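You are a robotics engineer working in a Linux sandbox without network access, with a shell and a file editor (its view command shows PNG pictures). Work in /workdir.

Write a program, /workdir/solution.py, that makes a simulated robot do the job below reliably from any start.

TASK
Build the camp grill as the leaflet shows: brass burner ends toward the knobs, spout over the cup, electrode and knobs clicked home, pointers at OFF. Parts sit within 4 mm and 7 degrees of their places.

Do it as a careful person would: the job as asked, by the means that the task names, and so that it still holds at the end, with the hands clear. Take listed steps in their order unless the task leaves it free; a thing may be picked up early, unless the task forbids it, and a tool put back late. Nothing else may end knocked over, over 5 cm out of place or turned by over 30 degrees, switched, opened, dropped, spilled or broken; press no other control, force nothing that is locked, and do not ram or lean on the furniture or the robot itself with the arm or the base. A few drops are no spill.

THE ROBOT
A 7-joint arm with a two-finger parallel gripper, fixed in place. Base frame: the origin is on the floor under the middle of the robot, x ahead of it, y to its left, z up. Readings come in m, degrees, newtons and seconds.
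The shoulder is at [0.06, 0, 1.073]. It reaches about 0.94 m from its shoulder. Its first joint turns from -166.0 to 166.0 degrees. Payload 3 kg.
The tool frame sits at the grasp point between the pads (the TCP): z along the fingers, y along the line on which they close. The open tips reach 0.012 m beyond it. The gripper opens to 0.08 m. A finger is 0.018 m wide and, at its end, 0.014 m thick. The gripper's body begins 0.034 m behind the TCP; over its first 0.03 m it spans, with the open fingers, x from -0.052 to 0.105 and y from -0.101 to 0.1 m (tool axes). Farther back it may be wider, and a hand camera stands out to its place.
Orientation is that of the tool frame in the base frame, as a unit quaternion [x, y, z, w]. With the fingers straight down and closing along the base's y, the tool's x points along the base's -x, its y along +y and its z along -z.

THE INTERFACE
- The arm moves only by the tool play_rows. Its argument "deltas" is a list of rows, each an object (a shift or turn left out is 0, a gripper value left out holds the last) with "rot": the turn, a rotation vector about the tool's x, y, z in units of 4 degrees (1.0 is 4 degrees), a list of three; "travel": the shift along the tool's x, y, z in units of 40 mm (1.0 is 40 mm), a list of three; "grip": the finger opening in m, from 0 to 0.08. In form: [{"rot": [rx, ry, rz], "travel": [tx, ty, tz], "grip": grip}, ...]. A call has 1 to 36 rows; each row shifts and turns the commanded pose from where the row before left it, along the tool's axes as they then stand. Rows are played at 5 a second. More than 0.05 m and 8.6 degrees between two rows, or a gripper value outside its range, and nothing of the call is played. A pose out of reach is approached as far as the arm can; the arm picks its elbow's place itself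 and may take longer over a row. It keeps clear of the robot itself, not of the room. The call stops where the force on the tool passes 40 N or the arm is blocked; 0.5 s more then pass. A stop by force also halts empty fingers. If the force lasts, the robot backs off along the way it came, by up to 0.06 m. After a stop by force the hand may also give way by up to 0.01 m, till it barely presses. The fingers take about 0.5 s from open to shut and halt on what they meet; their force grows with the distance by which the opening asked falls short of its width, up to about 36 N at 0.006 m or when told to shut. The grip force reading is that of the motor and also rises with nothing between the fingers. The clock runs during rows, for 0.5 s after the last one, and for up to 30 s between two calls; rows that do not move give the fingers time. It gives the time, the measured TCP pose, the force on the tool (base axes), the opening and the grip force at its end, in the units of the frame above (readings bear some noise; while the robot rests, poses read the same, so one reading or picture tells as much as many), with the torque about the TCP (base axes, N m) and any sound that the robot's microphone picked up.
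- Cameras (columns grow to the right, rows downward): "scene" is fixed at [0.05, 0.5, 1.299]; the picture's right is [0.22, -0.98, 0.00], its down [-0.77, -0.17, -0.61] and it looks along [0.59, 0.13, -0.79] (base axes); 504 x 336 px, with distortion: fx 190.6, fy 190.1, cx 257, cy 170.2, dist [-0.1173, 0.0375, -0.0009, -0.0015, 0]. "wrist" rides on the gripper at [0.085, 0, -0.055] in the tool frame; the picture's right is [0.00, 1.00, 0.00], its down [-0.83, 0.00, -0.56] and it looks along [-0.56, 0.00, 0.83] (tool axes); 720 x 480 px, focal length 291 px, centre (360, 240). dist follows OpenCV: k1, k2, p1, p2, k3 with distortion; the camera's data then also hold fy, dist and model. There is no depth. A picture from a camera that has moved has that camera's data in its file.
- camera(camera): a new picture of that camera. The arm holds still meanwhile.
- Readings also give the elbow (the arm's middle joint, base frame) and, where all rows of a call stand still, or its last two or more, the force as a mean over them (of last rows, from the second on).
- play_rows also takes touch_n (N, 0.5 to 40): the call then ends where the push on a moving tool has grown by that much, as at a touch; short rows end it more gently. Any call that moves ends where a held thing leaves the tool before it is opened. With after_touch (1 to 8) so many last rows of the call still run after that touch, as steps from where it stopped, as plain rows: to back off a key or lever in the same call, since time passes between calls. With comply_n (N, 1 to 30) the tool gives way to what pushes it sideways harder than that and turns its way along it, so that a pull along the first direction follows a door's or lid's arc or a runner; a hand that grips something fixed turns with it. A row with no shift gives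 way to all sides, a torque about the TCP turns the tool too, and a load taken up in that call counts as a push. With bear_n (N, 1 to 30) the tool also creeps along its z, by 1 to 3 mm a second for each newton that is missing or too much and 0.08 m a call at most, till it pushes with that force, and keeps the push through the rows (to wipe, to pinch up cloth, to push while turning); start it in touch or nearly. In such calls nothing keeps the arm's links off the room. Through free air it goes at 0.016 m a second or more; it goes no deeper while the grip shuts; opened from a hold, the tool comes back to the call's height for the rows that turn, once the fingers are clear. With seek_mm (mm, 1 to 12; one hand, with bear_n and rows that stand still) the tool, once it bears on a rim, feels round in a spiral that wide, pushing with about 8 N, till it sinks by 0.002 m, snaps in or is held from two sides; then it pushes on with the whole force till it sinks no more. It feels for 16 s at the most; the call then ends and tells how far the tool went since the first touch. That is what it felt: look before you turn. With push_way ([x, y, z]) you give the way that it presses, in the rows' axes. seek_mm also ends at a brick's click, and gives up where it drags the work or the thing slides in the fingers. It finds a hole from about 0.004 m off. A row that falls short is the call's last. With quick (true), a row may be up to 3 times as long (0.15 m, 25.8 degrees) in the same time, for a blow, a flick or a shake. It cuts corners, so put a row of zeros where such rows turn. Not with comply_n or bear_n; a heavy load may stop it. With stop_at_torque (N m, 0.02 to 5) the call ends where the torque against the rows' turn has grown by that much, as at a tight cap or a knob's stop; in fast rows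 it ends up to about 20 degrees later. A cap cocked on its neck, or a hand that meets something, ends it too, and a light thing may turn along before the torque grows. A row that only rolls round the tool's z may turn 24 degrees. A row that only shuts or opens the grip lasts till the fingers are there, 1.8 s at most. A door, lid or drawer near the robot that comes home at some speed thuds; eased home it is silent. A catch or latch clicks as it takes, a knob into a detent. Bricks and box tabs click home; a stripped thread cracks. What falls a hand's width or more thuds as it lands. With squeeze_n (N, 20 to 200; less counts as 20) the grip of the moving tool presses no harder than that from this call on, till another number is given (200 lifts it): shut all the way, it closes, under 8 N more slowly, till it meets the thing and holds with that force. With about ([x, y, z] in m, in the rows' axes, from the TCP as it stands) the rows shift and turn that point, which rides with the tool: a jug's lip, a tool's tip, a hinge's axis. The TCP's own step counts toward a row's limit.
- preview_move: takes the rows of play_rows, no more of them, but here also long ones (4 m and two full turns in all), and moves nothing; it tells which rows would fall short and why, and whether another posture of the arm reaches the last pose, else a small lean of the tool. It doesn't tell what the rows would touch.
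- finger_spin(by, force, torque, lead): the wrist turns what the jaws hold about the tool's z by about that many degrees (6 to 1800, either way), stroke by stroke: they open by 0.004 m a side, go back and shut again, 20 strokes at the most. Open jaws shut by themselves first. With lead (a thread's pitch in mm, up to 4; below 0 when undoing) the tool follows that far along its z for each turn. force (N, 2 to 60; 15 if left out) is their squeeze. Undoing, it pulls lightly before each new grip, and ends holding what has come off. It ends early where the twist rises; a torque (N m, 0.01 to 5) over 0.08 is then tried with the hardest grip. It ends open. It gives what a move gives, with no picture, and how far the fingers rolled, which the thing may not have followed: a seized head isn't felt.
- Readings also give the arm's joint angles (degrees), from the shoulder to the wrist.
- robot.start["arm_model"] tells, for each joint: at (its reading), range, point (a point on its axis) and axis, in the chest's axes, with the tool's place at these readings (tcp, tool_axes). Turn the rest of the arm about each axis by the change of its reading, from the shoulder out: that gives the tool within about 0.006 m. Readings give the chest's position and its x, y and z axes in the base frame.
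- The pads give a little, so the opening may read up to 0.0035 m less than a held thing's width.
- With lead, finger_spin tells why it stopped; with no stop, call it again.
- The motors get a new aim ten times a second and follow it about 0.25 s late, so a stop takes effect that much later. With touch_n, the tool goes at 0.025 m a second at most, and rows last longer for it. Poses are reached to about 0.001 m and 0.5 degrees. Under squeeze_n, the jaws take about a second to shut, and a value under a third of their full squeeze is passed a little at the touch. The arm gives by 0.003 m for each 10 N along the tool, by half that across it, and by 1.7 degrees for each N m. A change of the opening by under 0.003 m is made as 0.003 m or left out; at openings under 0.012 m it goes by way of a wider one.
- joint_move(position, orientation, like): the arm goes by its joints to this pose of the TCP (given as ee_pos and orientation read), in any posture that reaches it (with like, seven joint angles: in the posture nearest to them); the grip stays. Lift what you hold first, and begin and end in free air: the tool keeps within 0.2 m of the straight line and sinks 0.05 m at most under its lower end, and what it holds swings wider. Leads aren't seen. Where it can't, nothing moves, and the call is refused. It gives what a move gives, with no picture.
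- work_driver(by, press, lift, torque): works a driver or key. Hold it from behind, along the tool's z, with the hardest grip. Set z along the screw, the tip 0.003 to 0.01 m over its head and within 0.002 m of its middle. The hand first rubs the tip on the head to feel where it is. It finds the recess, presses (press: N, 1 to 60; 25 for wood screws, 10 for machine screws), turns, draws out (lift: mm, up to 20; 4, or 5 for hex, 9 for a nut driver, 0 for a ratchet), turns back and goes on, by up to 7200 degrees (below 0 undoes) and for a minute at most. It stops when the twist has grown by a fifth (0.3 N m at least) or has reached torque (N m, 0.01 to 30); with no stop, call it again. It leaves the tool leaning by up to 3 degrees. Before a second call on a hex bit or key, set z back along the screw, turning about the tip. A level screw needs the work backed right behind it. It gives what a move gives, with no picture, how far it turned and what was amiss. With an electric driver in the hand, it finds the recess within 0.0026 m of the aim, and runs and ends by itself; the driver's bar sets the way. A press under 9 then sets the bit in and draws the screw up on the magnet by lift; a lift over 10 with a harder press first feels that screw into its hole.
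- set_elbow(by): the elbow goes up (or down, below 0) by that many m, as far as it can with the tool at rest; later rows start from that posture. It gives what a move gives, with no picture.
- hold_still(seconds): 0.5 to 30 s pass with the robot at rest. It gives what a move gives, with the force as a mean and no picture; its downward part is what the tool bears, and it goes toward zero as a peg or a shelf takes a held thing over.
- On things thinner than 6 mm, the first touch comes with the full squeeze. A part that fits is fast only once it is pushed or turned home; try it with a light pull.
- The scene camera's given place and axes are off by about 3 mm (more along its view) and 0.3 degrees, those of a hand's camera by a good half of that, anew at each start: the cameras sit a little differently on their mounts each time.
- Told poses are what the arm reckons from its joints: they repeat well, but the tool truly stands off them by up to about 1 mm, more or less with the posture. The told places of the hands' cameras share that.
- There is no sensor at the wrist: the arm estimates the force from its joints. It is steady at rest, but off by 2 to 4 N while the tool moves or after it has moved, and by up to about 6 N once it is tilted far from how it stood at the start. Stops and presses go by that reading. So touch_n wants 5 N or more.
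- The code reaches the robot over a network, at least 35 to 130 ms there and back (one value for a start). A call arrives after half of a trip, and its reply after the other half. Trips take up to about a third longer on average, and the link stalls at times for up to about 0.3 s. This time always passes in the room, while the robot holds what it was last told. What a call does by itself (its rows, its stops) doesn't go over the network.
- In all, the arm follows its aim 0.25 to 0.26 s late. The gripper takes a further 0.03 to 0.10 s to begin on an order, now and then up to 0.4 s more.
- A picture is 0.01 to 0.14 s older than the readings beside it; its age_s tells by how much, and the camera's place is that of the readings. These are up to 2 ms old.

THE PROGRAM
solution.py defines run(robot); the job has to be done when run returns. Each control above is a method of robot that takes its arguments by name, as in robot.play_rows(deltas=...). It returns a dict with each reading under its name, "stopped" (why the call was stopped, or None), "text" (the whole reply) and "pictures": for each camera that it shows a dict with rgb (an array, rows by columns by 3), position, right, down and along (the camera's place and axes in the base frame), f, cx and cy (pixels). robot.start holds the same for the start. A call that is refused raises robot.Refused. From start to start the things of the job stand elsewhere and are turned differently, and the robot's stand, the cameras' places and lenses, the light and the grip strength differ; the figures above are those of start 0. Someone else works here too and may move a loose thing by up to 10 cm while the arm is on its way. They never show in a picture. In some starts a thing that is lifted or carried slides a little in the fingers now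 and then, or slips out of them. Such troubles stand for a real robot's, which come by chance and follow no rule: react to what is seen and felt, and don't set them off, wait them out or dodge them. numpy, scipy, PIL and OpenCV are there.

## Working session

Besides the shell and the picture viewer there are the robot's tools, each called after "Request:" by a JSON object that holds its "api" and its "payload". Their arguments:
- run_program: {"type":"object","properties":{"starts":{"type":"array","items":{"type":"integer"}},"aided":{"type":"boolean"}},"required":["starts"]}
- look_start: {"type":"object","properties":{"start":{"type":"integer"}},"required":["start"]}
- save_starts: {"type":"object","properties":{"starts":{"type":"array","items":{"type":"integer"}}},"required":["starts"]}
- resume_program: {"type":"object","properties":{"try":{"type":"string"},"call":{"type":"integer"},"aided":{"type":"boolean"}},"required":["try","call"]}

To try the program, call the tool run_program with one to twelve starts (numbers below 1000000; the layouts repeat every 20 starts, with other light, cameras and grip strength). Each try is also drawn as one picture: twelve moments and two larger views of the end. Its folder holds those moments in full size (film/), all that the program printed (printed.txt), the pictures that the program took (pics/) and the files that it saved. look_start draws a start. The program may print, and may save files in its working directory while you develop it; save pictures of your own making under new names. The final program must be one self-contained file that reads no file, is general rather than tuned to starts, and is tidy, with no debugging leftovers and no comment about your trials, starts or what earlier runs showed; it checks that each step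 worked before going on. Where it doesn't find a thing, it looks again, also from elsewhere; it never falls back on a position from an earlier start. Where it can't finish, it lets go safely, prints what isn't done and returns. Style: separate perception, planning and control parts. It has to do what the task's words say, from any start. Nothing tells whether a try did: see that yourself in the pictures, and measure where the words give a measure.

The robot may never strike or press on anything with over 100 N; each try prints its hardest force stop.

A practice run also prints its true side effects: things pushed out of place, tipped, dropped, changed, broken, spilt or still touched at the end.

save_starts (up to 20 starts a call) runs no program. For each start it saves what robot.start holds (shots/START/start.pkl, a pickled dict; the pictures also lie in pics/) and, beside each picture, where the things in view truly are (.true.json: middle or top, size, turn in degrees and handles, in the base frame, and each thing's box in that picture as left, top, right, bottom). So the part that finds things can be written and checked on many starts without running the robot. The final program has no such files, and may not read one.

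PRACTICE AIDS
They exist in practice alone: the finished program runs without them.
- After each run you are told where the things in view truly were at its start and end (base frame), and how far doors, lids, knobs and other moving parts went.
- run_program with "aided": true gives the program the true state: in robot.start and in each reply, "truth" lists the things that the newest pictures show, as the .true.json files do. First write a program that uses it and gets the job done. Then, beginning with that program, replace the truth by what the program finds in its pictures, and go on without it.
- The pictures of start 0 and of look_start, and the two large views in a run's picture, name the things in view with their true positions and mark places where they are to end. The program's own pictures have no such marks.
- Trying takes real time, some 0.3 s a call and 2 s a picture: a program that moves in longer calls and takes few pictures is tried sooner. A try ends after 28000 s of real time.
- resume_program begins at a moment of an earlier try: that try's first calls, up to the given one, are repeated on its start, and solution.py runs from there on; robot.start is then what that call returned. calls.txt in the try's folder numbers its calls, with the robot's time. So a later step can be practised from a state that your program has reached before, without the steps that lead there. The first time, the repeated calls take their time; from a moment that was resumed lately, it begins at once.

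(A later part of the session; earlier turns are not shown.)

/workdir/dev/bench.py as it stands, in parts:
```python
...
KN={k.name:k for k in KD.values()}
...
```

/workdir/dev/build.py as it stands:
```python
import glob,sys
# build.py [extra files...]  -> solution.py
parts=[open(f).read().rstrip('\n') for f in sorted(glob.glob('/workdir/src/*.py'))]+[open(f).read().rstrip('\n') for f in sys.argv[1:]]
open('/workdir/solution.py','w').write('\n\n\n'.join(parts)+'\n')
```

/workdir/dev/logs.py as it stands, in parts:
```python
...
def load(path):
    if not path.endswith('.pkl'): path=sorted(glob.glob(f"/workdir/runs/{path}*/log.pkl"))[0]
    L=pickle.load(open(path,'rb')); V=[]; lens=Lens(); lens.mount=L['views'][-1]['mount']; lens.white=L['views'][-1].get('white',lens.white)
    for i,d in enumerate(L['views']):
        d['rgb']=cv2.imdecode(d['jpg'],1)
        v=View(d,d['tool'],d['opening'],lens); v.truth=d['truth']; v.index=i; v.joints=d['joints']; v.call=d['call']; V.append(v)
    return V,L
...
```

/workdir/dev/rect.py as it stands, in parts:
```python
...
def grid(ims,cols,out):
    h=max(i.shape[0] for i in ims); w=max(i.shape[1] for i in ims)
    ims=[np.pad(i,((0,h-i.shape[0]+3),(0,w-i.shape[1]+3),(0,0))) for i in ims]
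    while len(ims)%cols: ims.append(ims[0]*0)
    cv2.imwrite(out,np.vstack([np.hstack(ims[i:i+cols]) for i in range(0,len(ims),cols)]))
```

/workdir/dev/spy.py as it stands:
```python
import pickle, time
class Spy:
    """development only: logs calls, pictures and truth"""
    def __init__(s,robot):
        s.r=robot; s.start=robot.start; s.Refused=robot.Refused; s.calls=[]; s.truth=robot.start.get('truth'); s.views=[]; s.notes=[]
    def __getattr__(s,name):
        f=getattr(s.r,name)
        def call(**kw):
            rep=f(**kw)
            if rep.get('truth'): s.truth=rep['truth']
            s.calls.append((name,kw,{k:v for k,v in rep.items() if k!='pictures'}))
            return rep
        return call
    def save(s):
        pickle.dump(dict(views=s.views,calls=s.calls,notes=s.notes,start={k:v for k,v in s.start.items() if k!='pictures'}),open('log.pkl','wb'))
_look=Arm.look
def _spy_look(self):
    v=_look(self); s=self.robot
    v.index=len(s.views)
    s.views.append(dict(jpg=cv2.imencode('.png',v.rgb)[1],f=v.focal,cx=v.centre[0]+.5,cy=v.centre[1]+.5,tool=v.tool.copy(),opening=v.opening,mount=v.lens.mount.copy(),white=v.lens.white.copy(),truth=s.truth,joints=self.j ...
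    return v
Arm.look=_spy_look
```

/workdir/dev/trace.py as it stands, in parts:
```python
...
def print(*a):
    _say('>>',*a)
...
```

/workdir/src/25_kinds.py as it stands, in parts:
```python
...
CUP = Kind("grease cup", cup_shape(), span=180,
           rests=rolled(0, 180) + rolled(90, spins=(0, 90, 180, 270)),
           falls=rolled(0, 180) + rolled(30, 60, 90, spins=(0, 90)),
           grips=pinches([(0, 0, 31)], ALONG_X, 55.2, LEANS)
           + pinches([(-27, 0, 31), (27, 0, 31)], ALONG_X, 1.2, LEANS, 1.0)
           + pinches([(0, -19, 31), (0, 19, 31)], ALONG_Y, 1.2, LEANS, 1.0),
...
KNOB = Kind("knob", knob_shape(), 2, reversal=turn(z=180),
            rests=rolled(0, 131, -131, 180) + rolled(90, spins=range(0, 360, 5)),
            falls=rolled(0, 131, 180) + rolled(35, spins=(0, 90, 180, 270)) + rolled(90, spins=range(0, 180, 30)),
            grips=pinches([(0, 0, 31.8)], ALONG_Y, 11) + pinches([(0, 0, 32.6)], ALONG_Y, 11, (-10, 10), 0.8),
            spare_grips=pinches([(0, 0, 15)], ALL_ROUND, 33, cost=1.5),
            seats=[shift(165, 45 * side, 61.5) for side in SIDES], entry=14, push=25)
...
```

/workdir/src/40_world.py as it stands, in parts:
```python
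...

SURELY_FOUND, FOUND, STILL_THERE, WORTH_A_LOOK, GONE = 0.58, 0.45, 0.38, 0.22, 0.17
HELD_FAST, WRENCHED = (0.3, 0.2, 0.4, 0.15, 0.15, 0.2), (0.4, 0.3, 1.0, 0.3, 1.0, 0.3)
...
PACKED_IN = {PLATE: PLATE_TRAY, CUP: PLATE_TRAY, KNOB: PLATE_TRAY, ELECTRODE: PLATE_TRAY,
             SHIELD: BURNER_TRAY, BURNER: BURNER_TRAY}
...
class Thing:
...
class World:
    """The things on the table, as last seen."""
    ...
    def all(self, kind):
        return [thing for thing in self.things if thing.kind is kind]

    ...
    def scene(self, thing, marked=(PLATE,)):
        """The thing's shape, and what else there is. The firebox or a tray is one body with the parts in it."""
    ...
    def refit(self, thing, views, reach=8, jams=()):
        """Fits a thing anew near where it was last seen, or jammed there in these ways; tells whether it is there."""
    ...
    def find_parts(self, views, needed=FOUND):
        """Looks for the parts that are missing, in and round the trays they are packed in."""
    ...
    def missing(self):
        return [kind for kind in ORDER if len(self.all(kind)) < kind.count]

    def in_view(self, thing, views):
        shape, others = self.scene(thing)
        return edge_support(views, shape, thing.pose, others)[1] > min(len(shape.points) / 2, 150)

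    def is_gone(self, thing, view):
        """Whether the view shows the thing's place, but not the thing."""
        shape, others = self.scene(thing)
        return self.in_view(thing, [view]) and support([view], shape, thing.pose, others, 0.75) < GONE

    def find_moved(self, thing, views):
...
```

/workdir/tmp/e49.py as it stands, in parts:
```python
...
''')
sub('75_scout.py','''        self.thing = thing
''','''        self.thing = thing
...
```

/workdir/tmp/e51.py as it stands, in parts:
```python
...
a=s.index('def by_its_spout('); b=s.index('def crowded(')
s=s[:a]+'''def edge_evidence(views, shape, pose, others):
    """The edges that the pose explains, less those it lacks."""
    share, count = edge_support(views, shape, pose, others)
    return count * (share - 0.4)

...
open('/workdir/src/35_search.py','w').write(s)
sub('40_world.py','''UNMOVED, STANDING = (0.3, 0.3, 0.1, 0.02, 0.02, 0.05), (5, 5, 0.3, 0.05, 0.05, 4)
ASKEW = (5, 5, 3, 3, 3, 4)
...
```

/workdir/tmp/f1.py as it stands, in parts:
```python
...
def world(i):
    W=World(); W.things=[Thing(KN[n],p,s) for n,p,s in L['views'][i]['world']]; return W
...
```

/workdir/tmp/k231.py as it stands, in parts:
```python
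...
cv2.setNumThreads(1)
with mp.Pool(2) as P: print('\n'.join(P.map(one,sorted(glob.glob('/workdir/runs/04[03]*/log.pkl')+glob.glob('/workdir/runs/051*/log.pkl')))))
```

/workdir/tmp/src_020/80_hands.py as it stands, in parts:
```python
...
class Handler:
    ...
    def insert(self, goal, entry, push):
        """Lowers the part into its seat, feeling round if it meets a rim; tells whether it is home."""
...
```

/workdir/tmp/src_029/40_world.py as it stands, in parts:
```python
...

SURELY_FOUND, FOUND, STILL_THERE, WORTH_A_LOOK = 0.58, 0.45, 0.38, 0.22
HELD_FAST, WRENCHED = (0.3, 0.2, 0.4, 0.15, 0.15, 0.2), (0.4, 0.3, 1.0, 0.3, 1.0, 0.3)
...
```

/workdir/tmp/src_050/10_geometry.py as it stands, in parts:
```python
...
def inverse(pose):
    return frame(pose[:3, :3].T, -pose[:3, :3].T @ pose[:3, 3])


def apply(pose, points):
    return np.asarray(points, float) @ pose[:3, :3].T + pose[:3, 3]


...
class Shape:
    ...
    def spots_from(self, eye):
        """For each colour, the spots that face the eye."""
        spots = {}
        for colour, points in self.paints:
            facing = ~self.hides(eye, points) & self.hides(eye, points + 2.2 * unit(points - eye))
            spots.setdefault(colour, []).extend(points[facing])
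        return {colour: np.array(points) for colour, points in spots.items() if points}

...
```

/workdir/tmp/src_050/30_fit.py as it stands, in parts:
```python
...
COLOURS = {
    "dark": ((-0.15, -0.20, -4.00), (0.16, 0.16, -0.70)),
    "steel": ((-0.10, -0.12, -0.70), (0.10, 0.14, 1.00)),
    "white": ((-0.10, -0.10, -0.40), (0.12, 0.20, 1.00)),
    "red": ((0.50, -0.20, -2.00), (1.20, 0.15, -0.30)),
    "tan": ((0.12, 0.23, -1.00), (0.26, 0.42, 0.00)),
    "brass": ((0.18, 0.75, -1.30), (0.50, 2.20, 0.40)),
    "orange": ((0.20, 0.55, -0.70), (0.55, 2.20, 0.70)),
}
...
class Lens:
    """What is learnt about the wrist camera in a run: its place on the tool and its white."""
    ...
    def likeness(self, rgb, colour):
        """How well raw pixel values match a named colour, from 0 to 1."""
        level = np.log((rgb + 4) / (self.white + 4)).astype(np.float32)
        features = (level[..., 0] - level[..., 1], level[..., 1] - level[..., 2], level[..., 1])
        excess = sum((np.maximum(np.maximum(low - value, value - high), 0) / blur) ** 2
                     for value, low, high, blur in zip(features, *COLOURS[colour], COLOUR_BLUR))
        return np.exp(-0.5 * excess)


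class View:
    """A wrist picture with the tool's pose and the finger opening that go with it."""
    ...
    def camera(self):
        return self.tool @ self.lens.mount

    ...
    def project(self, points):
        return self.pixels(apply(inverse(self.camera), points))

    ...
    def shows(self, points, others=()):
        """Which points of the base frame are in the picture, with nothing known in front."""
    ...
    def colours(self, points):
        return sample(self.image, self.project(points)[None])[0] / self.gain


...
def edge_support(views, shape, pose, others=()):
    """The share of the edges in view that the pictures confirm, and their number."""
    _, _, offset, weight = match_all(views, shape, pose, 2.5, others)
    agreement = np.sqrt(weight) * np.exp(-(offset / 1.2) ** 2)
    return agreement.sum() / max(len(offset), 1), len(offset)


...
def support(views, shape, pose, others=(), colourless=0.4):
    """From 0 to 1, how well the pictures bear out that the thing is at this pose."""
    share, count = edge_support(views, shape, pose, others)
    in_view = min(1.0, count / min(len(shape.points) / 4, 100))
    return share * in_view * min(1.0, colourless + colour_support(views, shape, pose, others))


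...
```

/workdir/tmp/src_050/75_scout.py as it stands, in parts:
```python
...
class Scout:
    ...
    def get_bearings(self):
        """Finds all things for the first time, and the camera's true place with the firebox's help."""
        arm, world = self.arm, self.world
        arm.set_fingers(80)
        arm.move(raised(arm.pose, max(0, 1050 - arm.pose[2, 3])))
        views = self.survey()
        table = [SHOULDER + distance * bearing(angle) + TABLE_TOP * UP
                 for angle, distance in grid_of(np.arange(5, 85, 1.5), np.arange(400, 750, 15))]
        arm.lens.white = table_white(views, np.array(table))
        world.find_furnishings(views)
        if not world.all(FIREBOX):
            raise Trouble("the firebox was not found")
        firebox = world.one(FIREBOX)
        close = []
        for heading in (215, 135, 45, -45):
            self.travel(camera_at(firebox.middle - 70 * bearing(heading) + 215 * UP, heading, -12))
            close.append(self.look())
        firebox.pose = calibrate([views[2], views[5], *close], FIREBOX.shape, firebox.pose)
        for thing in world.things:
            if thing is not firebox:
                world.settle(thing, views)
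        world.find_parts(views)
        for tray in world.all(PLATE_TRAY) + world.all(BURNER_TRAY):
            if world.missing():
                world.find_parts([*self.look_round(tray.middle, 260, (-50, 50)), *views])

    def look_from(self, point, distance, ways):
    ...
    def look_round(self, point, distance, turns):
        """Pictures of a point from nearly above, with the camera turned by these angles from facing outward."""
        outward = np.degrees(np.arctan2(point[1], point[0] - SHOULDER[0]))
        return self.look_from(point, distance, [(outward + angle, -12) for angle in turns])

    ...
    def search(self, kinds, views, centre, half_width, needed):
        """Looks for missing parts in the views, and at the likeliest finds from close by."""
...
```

```bash
cd /workdir/dev; export OMP_NUM_THREADS=1; cat > ../tmp/k232.py <<'E'
import sys; sys.path.insert(0,'/workdir/dev')
from bench import *
def one(f):
    L=pickle.load(open(f,'rb')); lens=Lens(); lens.mount=L['views'][-1]['mount']; lens.white=L['views'][-1]['white']; V=L['views']
    def vw(e):
        e['rgb']=cv2.imdecode(e['jpg'],1); return View(e,e['tool'],e['opening'],lens)
    if len(V)<14 or not any('load' in d for d in V): return None
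    vs=[vw(V[i]) for i in range(6)]
    j=next(i for i,d in enumerate(V) if 'load' in d)
    if 'world' not in V[j-1]: return None
    T=[Thing(KN[k],p,s) for k,p,s in V[j-1]['world']]
    F={}
    for t in T:
        O=[(x.kind.shape,x.pose) for x in T if x is not t]
        for view in vs:
            for colour,facing in t.kind.shape.spots_from(apply(inverse(t.pose),view.camera[:3,3])).items():
                shown=apply(t.pose,facing)[view.shows(apply(t.pose,facing),O)]
                if len(shown):
                    c=view.colours(shown); lv=np.log((c+4)/(lens.white+4))
                    F.setdefault((t.kind.name[:9],colour),[]).extend(np.c_[lv[:,0]-lv[:,1],lv[:,1]-lv[:,2],lv[:,1],lens.likeness(c,colour)])
    return f[14:26],{k:np.r_[np.median(v,0)[:3],np.mean(v,0)[3]] for k,v in F.items()},lens.white
cv2.setNumThreads(1)
fs={}
for f in sorted(glob.glob('/workdir/runs/0[2-5]*/log.pkl')):
    if f[14:17] not in('042','045','047','048','049','050'): fs[f.split('start')[1]]=f
def safe(f):
    try: return one(f)
    except Exception as e: return None
with mp.Pool(2) as P: R=[r for r in P.map(safe,list(fs.values())) if r]
np.set_printoptions(precision=2,suppress=True,linewidth=170); print(len(R))
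for k in sorted({k for r in R for k in r[1]}):
    A=np.array([r[1][k] for r in R if k in r[1]]); N=[r[0] for r in R if k in r[1]]; w=A[:,3].argsort()[:2]
    print(k,len(A),'min',A.min(0),'med',np.median(A,0),'max',A.max(0)[:3],'worst',N[w[0]][4:],A[w[0]],N[w[1]][4:],A[w[1],3].round(2))
E
timeout 550 python3 ../tmp/k232.py
```

```text
77
('burner', 'brass') 76 min [ 0.26  0.91 -1.04  0.83] med [ 0.34  1.11 -0.78  0.99] max [ 0.39  1.3  -0.34] worst start206 [ 0.3   1.03 -1.04  0.83] start235 0.86
('burner', 'steel') 77 min [-0.02 -0.03 -0.58  0.92] med [ 0.03  0.02 -0.12  1.  ] max [0.08 0.14 0.23] worst start19/ [-0.01 -0.02  0.03  0.92] start206 0.92
('burner tr', 'tan') 77 min [ 0.15  0.27 -0.7   0.86] med [ 0.19  0.32 -0.51  1.  ] max [ 0.23  0.4  -0.26] worst start214 [ 0.22  0.33 -0.69  0.86] start213 0.9
('cooking p', 'dark') 77 min [-0.06 -0.12 -1.32  0.65] med [-0.01 -0.05 -0.97  1.  ] max [ 0.05 -0.01 -0.54] worst start11/ [-0.06 -0.09 -0.54  0.65] start106 0.94
('electrode', 'white') 76 min [-0.09 -0.07 -0.63  0.47] med [-0.01  0.01  0.12  0.94] max [0.14 0.22 0.61] worst start113 [ 0.14  0.2  -0.61  0.47] start13/ 0.48
('firebox', 'dark') 77 min [-0.03 -0.06 -1.4   0.5 ] med [ 0.03 -0.03 -1.15  0.99] max [ 0.11  0.12 -0.44] worst start108 [ 0.02 -0.01 -0.44  0.5 ] start8/l 0.55
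('firebox', 'red') 77 min [ 0.56 -0.03 -1.07  0.78] med [ 0.72  0.01 -0.88  0.96] max [ 0.85  0.05 -0.64] worst start228 [ 0.68  0.01 -0.95  0.78] start2/l 0.82
('flame shi', 'dark') 77 min [-0.06 -0.13 -1.5   0.95] med [-0.02 -0.09 -1.3   1.  ] max [ 0.01 -0.02 -0.97] worst start235 [-0.01 -0.07 -1.28  0.95] start206 0.97
('grease cu', 'steel') 77 min [-0.05 -0.06 -0.73  0.72] med [-0.02 -0.03 -0.17  1.  ] max [0.04 0.02 0.2 ] worst start206 [ 0.04  0.02 -0.73  0.72] start226 0.77
('knob', 'dark') 76 min [-0.07 -0.12 -1.97  0.  ] med [-0.   -0.03 -1.27  0.72] max [ 0.28  0.56 -0.85] worst start11/ [ 0.28  0.56 -1.63  0.  ] start212 0.59
('knob', 'orange') 75 min [ 0.02  0.42 -0.34  0.04] med [ 0.33  0.68 -0.03  0.98] max [0.4  0.88 0.34] worst start107 [ 0.02  0.45 -0.02  0.04] start231 0.05
('leaflet', 'dark') 74 min [-0.1  -0.15 -1.24  0.84] med [-0.01 -0.06 -1.06  1.  ] max [ 0.05  0.   -0.56] worst start11/ [-0.09 -0.12 -0.56  0.84] start101 0.94
('leaflet', 'red') 74 min [ 0.4  -0.11 -1.35  0.26] med [ 0.53  0.   -1.18  0.96] max [ 0.59  0.1  -0.77] worst start205 [ 0.4   0.01 -0.89  0.26] start17/ 0.54
('leaflet', 'white') 74 min [-0.2  -0.11  0.08  0.44] med [-0.02 -0.01  0.33  1.  ] max [0.02 0.04 0.71] worst start205 [-0.2  -0.11  0.71  0.44] start112 0.88
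('plate tra', 'tan') 77 min [ 0.11  0.19 -1.08  0.66] med [ 0.17  0.28 -0.58  0.95] max [ 0.27  0.41 -0.27] worst start111 [ 0.22  0.41 -0.89  0.66] start117 0.76
```

```bash
cd /workdir/dev; export OMP_NUM_THREADS=1; ls -d ../runs/*start107; cat > ../tmp/k233.py <<'E'
import sys; sys.path.insert(0,'/workdir/dev')
from bench import *
np.set_printoptions(precision=2,suppress=True,linewidth=170); ims=[]
for f in (sorted(glob.glob('/workdir/runs/*start107/log.pkl'))[-1],'/workdir/runs/051_start231/log.pkl'):
    L=pickle.load(open(f,'rb')); lens=Lens(); lens.mount=L['views'][-1]['mount']; lens.white=L['views'][-1]['white']; V=L['views']
    j=next(i for i,d in enumerate(V) if 'load' in d); T=[Thing(KN[k],p,s) for k,p,s in V[j-1]['world']]; print(f,lens.white)
    for i in list(range(6))+list(range(10,min(j,22))):
        e=V[i]; e['rgb']=cv2.imdecode(e['jpg'],1); v=View(e,e['tool'],e['opening'],lens)
        for t in [t for t in T if t.kind is KNOB][:1]:
            p=apply(t.pose,[(-13,0,29.4),(-9,0,29.4),(-5,0,29.4)])
            if v.shows(p).all():
                c=v.colours(p); lv=np.log((c+4)/(lens.white+4)).mean(0); print(i,c.mean(0),np.array([lv[0]-lv[1],lv[1]-lv[2],lv[1]]),lens.likeness(c,'orange'))
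                x,y=v.project(p)[1].astype(int); im=np.pad(e['rgb'],((30,30),(30,30),(0,0)))[y:y+60,x:x+60,::-1]; ims.append(cv2.resize(im,None,fx=3,fy=3))
grid(ims[:21],7,'/workdir/tmp/a.png')
E
python3 ../tmp/k233.py
```

```text
../runs/029_start107
/workdir/runs/029_start107/log.pkl [252.99 234.76 206.51]
3 [254.28 246.67 157.02] [-0.04  0.32  0.05] [0. 0. 0.]
4 [252.85 215.41  99.45] [ 0.08  0.63 -0.08] [0.03 0.1  0.09]
5 [252.9  249.06 132.85] [-0.06  0.49  0.06] [0. 0. 0.]
11 [251.93 195.93  69.81] [ 0.17  0.87 -0.18] [0.49 0.97 0.99]
14 [246.74 143.73  22.76] [ 0.46  1.59 -0.48] [1. 1. 1.]
15 [218.15 123.16  14.5 ] [ 0.48  1.82 -0.63] [1. 1. 1.]
16 [226.53 133.74  37.2 ] [ 0.44  1.08 -0.55] [1. 1. 1.]
/workdir/runs/051_start231/log.pkl [182.11 154.77 136.23]
3 [252.78 201.93 106.28] [0.06 0.5  0.26] [0.01 0.03 0.02]
4 [250.49 197.52 103.2 ] [0.07 0.51 0.24] [0.03 0.07 0.02]
11 [252.47 194.43 103.23] [0.1  0.49 0.22] [0.02 0.18 0.15]
14 [254.66 179.69  69.8 ] [0.18 0.79 0.15] [0.98 0.95 0.89]
15 [252.77 175.22  72.2 ] [0.2  0.73 0.12] [1. 1. 1.]
16 [253.52 193.42  87.61] [0.11 0.64 0.22] [0.21 0.2  0.12]
17 [252.99 176.66  67.29] [0.19 0.81 0.13] [1.   1.   0.89]
18 [252.76 186.04  80.4 ] [0.14 0.69 0.18] [0.5  0.48 0.55]
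19 [253.99 186.74  88.35] [0.14 0.6  0.18] [0.28 0.58 0.75]
20 [252.61 181.89  81.52] [0.16 0.65 0.16] [0.7  0.84 0.76]
21 [253.94 185.28  89.06] [0.15 0.59 0.18] [0.69 0.55 0.6 ]
```

View /workdir/tmp/a.png

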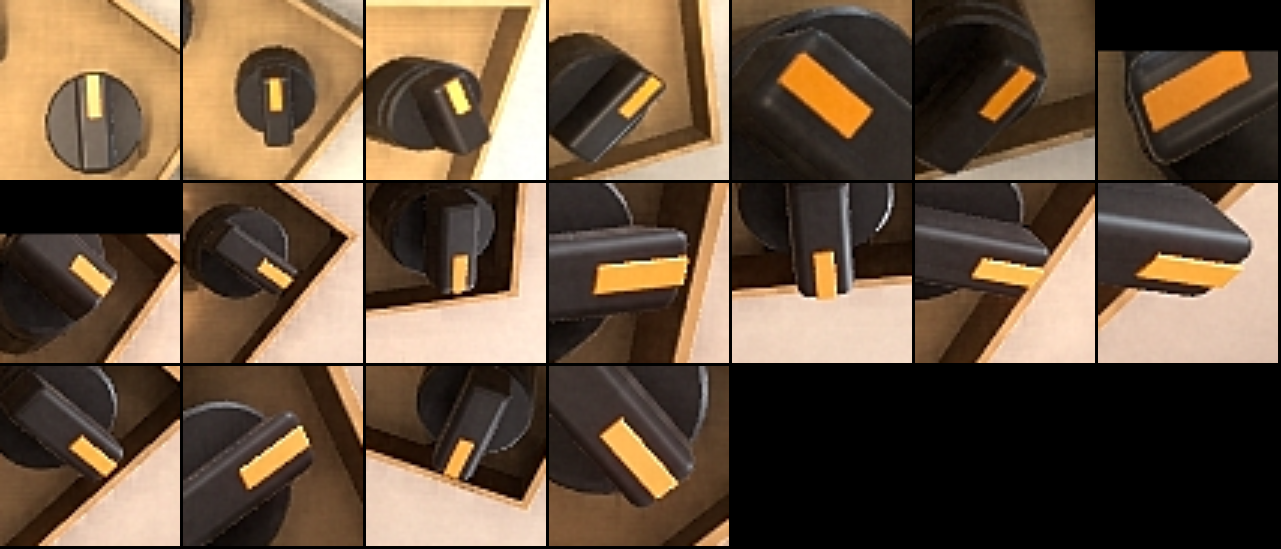

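```bash
cd /workdir; cat > tmp/e52.py <<'E'
import sys; sys.path.insert(0,'/workdir/dev'); from ed import sub
sub('30_fit.py','''        """How well raw pixel values match a named colour, from 0 to 1."""
        level = np.log((rgb + 4) / (self.white + 4)).astype(np.float32)
        features = (level[..., 0] - level[..., 1], level[..., 1] - level[..., 2], level[..., 1])
''','''        """How well raw pixel values match a named colour, from 0 to 1. An overexposed red may stand for more."""
        level = np.log((rgb + 4) / (self.white + 4)).astype(np.float32)
        redness = level[..., 0] - level[..., 1]
        redness = np.where(rgb[..., 0] > 245, np.maximum(redness, COLOURS[colour][0][0]), redness)
        features = (redness, level[..., 1] - level[..., 2], level[..., 1])
''')
sub('30_fit.py','"orange": ((0.20, 0.55,','"orange": ((0.20, 0.48,')
sub('75_scout.py','''                world.find_parts([*self.look_round(tray.middle, 260, (-50, 50)), *views])
''','''                close = self.look_round(tray.middle, 260, (-50, 50))
                world.find_parts([*close, *views])
                kinds = [kind for kind in world.missing() if PACKED_IN.get(kind) is tray.kind]
                self.search(kinds, close, tray.middle, 170, FOUND)
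''')
E
python3 tmp/e52.py; python3 dev/build.py; cd dev; export OMP_NUM_THREADS=1; timeout 300 python3 ../tmp/k232.py | grep "knob\|elec\|brass"; cat > ../tmp/g1.py <<'E'
import sys; sys.path.insert(0,'/workdir/dev')
from bench import *
def one(f):
    L=pickle.load(open(f,'rb')); lens=Lens(); lens.mount=L['views'][-1]['mount']; lens.white=L['views'][-1]['white']; out=[]; V=L['views']
    def vw(e):
        e['rgb']=cv2.imdecode(e['jpg'],1); return View(e,e['tool'],e['opening'],lens)
    for i,d in enumerate(V[:-1]):
        special=(f[14:26],i) in(('051_start226',45),)
        if not special and ('load' in d or 'load' not in V[i+1]): continue
        kind=CUP if special else KN[V[i+1]['load'][0]]
        W=World(); W.things=[Thing(KN[k],p,s) for k,p,s in d['world']]
        t=min((x for x in W.things if x.kind is kind),key=lambda x:np.linalg.norm(x.middle-d['tool'][:3,3]))
        vs=[vw(V[i-1]),vw(V[i])]; W.refit(t,vs); shape,O=W.scene(t)
        out.append((kind.name,f[14:26],i,special,t.support,*[support([v],shape,t.pose,O,.75) for v in vs],W.in_view(t,vs[1:]),*edge_support(vs[1:],shape,t.pose,O)))
    return out
cv2.setNumThreads(1)
with mp.Pool(2) as P: R=sum(P.map(one,sorted(glob.glob('/workdir/runs/04[03]*/log.pkl')+glob.glob('/workdir/runs/051*/log.pkl'))),[])
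np.set_printoptions(precision=2,suppress=True,linewidth=170)
for k in sorted({r[0] for r in R}):
    Q=sorted([r for r in R if r[0]==k],key=lambda r:r[6]/r[5]); print(k,len(Q),'inview',np.mean([r[7] for r in Q]).round(2),'last',np.percentile([r[6] for r in Q],[0,5,50]),'ratio',np.percentile([r[6]/r[5] for r in Q],[0,5,50]))
    for r in Q[:2]: print('    ',r[1:4],np.array(r[4:],float))
E
timeout 280 python3 ../tmp/g1.py
```

```text
('burner', 'brass') 76 min [ 0.26  0.91 -1.04  0.83] med [ 0.34  1.11 -0.78  0.99] max [ 0.39  1.3  -0.34] worst start206 [ 0.3   1.03 -1.04  0.83] start235 0.86
('electrode', 'white') 76 min [-0.09 -0.07 -0.63  0.47] med [-0.01  0.01  0.12  0.94] max [0.14 0.22 0.61] worst start113 [ 0.14  0.2  -0.61  0.47] start13/ 0.48
('knob', 'dark') 76 min [-0.07 -0.12 -1.97  0.  ] med [-0.   -0.03 -1.27  0.72] max [ 0.28  0.56 -0.85] worst start11/ [ 0.28  0.56 -1.63  0.  ] start212 0.59
('knob', 'orange') 75 min [ 0.02  0.42 -0.34  0.57] med [ 0.33  0.68 -0.03  1.  ] max [0.4  0.88 0.34] worst start107 [ 0.02  0.45 -0.02  0.57] start216 0.74
burner 75 inview 1.0 last [0.68 0.76 0.8 ] ratio [0.87 0.94 1.  ]
     ('040_start206', 34, False) [  0.7    0.77   0.68   1.     0.68 491.  ]
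     ('043_start222', 33, False) [  0.78   0.81   0.74   1.     0.74 480.  ]
cooking plate 35 inview 1.0 last [0.56 0.6  0.73] ratio [0.78 0.85 0.97]
     ('040_start202', 104, False) [  0.66   0.71   0.56   1.     0.56 257.  ]
     ('043_start212', 63, False) [  0.66   0.69   0.58   1.     0.58 272.  ]
electrode 72 inview 1.0 last [0.49 0.7  0.78] ratio [0.6  0.86 0.97]
     ('040_start211', 27, False) [ 0.66  0.81  0.49  1.    0.49 85.  ]
     ('040_start205', 21, False) [ 0.82  0.88  0.74  1.    0.74 90.  ]
flame shield 81 inview 0.99 last [0.54 0.72 0.81] ratio [0.75 0.87 0.93]
     ('051_start227', 78, False) [  0.63   0.79   0.59   1.     0.59 304.  ]
     ('051_start227', 51, False) [  0.46   0.7    0.54   1.     0.54 297.  ]
grease cup 37 inview 1.0 last [0.21 0.73 0.84] ratio [0.23 0.83 0.92]
     ('051_start226', 45, True) [  0.58   0.92   0.21   1.     0.21 174.  ]
     ('040_start204', 61, False) [  0.85   0.95   0.73   1.     0.73 152.  ]
knob 77 inview 1.0 last [0.59 0.65 0.71] ratio [0.85 0.89 0.94]
     ('040_start204', 67, False) [  0.76   0.81   0.69   1.     0.69 253.  ]
     ('043_start214', 65, False) [  0.74   0.79   0.68   1.     0.68 277.  ]
long wind guard 36 inview 1.0 last [0.59 0.64 0.78] ratio [0.69 0.74 0.94]
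     ('040_start206', 84, False) [  0.71   0.85   0.59   1.     0.59 180.  ]
     ('043_start213', 71, False) [  0.78   0.9    0.65   1.     0.65 179.  ]
short wind guard 70 inview 1.0 last [0.71 0.79 0.88] ratio [0.85 0.96 1.09]
     ('051_start228', 88, False) [  0.79   0.84   0.71   1.     0.71 192.  ]
     ('043_start218', 87, False) [  0.8    0.84   0.74   1.     0.74 188.  ]
```

```bash
cd /workdir; grep -n "is_gone\|GONE" src/*.py; cat > tmp/e53.py <<'E'
import sys; sys.path.insert(0,'/workdir/dev'); from ed import sub
sub('40_world.py','''        """Whether the view shows the thing's place, but not the thing."""
        shape, others = self.scene(thing)
        return self.in_view(thing, [view]) and support([view], shape, thing.pose, others, 0.75) < GONE
''','''        """Whether the view shows the thing's place, but bears the thing out far less than its last fit did."""
        shape, others = self.scene(thing)
        return self.in_view(thing, [view]) and support([view], shape, thing.pose, others, 0.75) < 0.6 * thing.support
''')
sub('40_world.py','''SURELY_FOUND, FOUND, STILL_THERE, WORTH_A_LOOK, GONE = 0.58, 0.45, 0.38, 0.22, 0.17''','''SURELY_FOUND, FOUND, STILL_THERE, WORTH_A_LOOK = 0.58, 0.45, 0.38, 0.22''')
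E
python3 tmp/e53.py; python3 dev/build.py; python3 dev/lint.py; python3 dev/build.py dev/spy.py dev/trace.py
```

```text
src/40_world.py:5:SURELY_FOUND, FOUND, STILL_THERE, WORTH_A_LOOK, GONE = 0.58, 0.45, 0.38, 0.22, 0.17
src/40_world.py:188:    def is_gone(self, thing, view):
src/40_world.py:191:        return self.in_view(thing, [view]) and support([view], shape, thing.pose, others, 0.75) < GONE
src/75_scout.py:140:        if not self.world.refit(thing, views) or self.world.is_gone(thing, views[-1]):
unknown attrs set()
long lines 0 lines 2672
```

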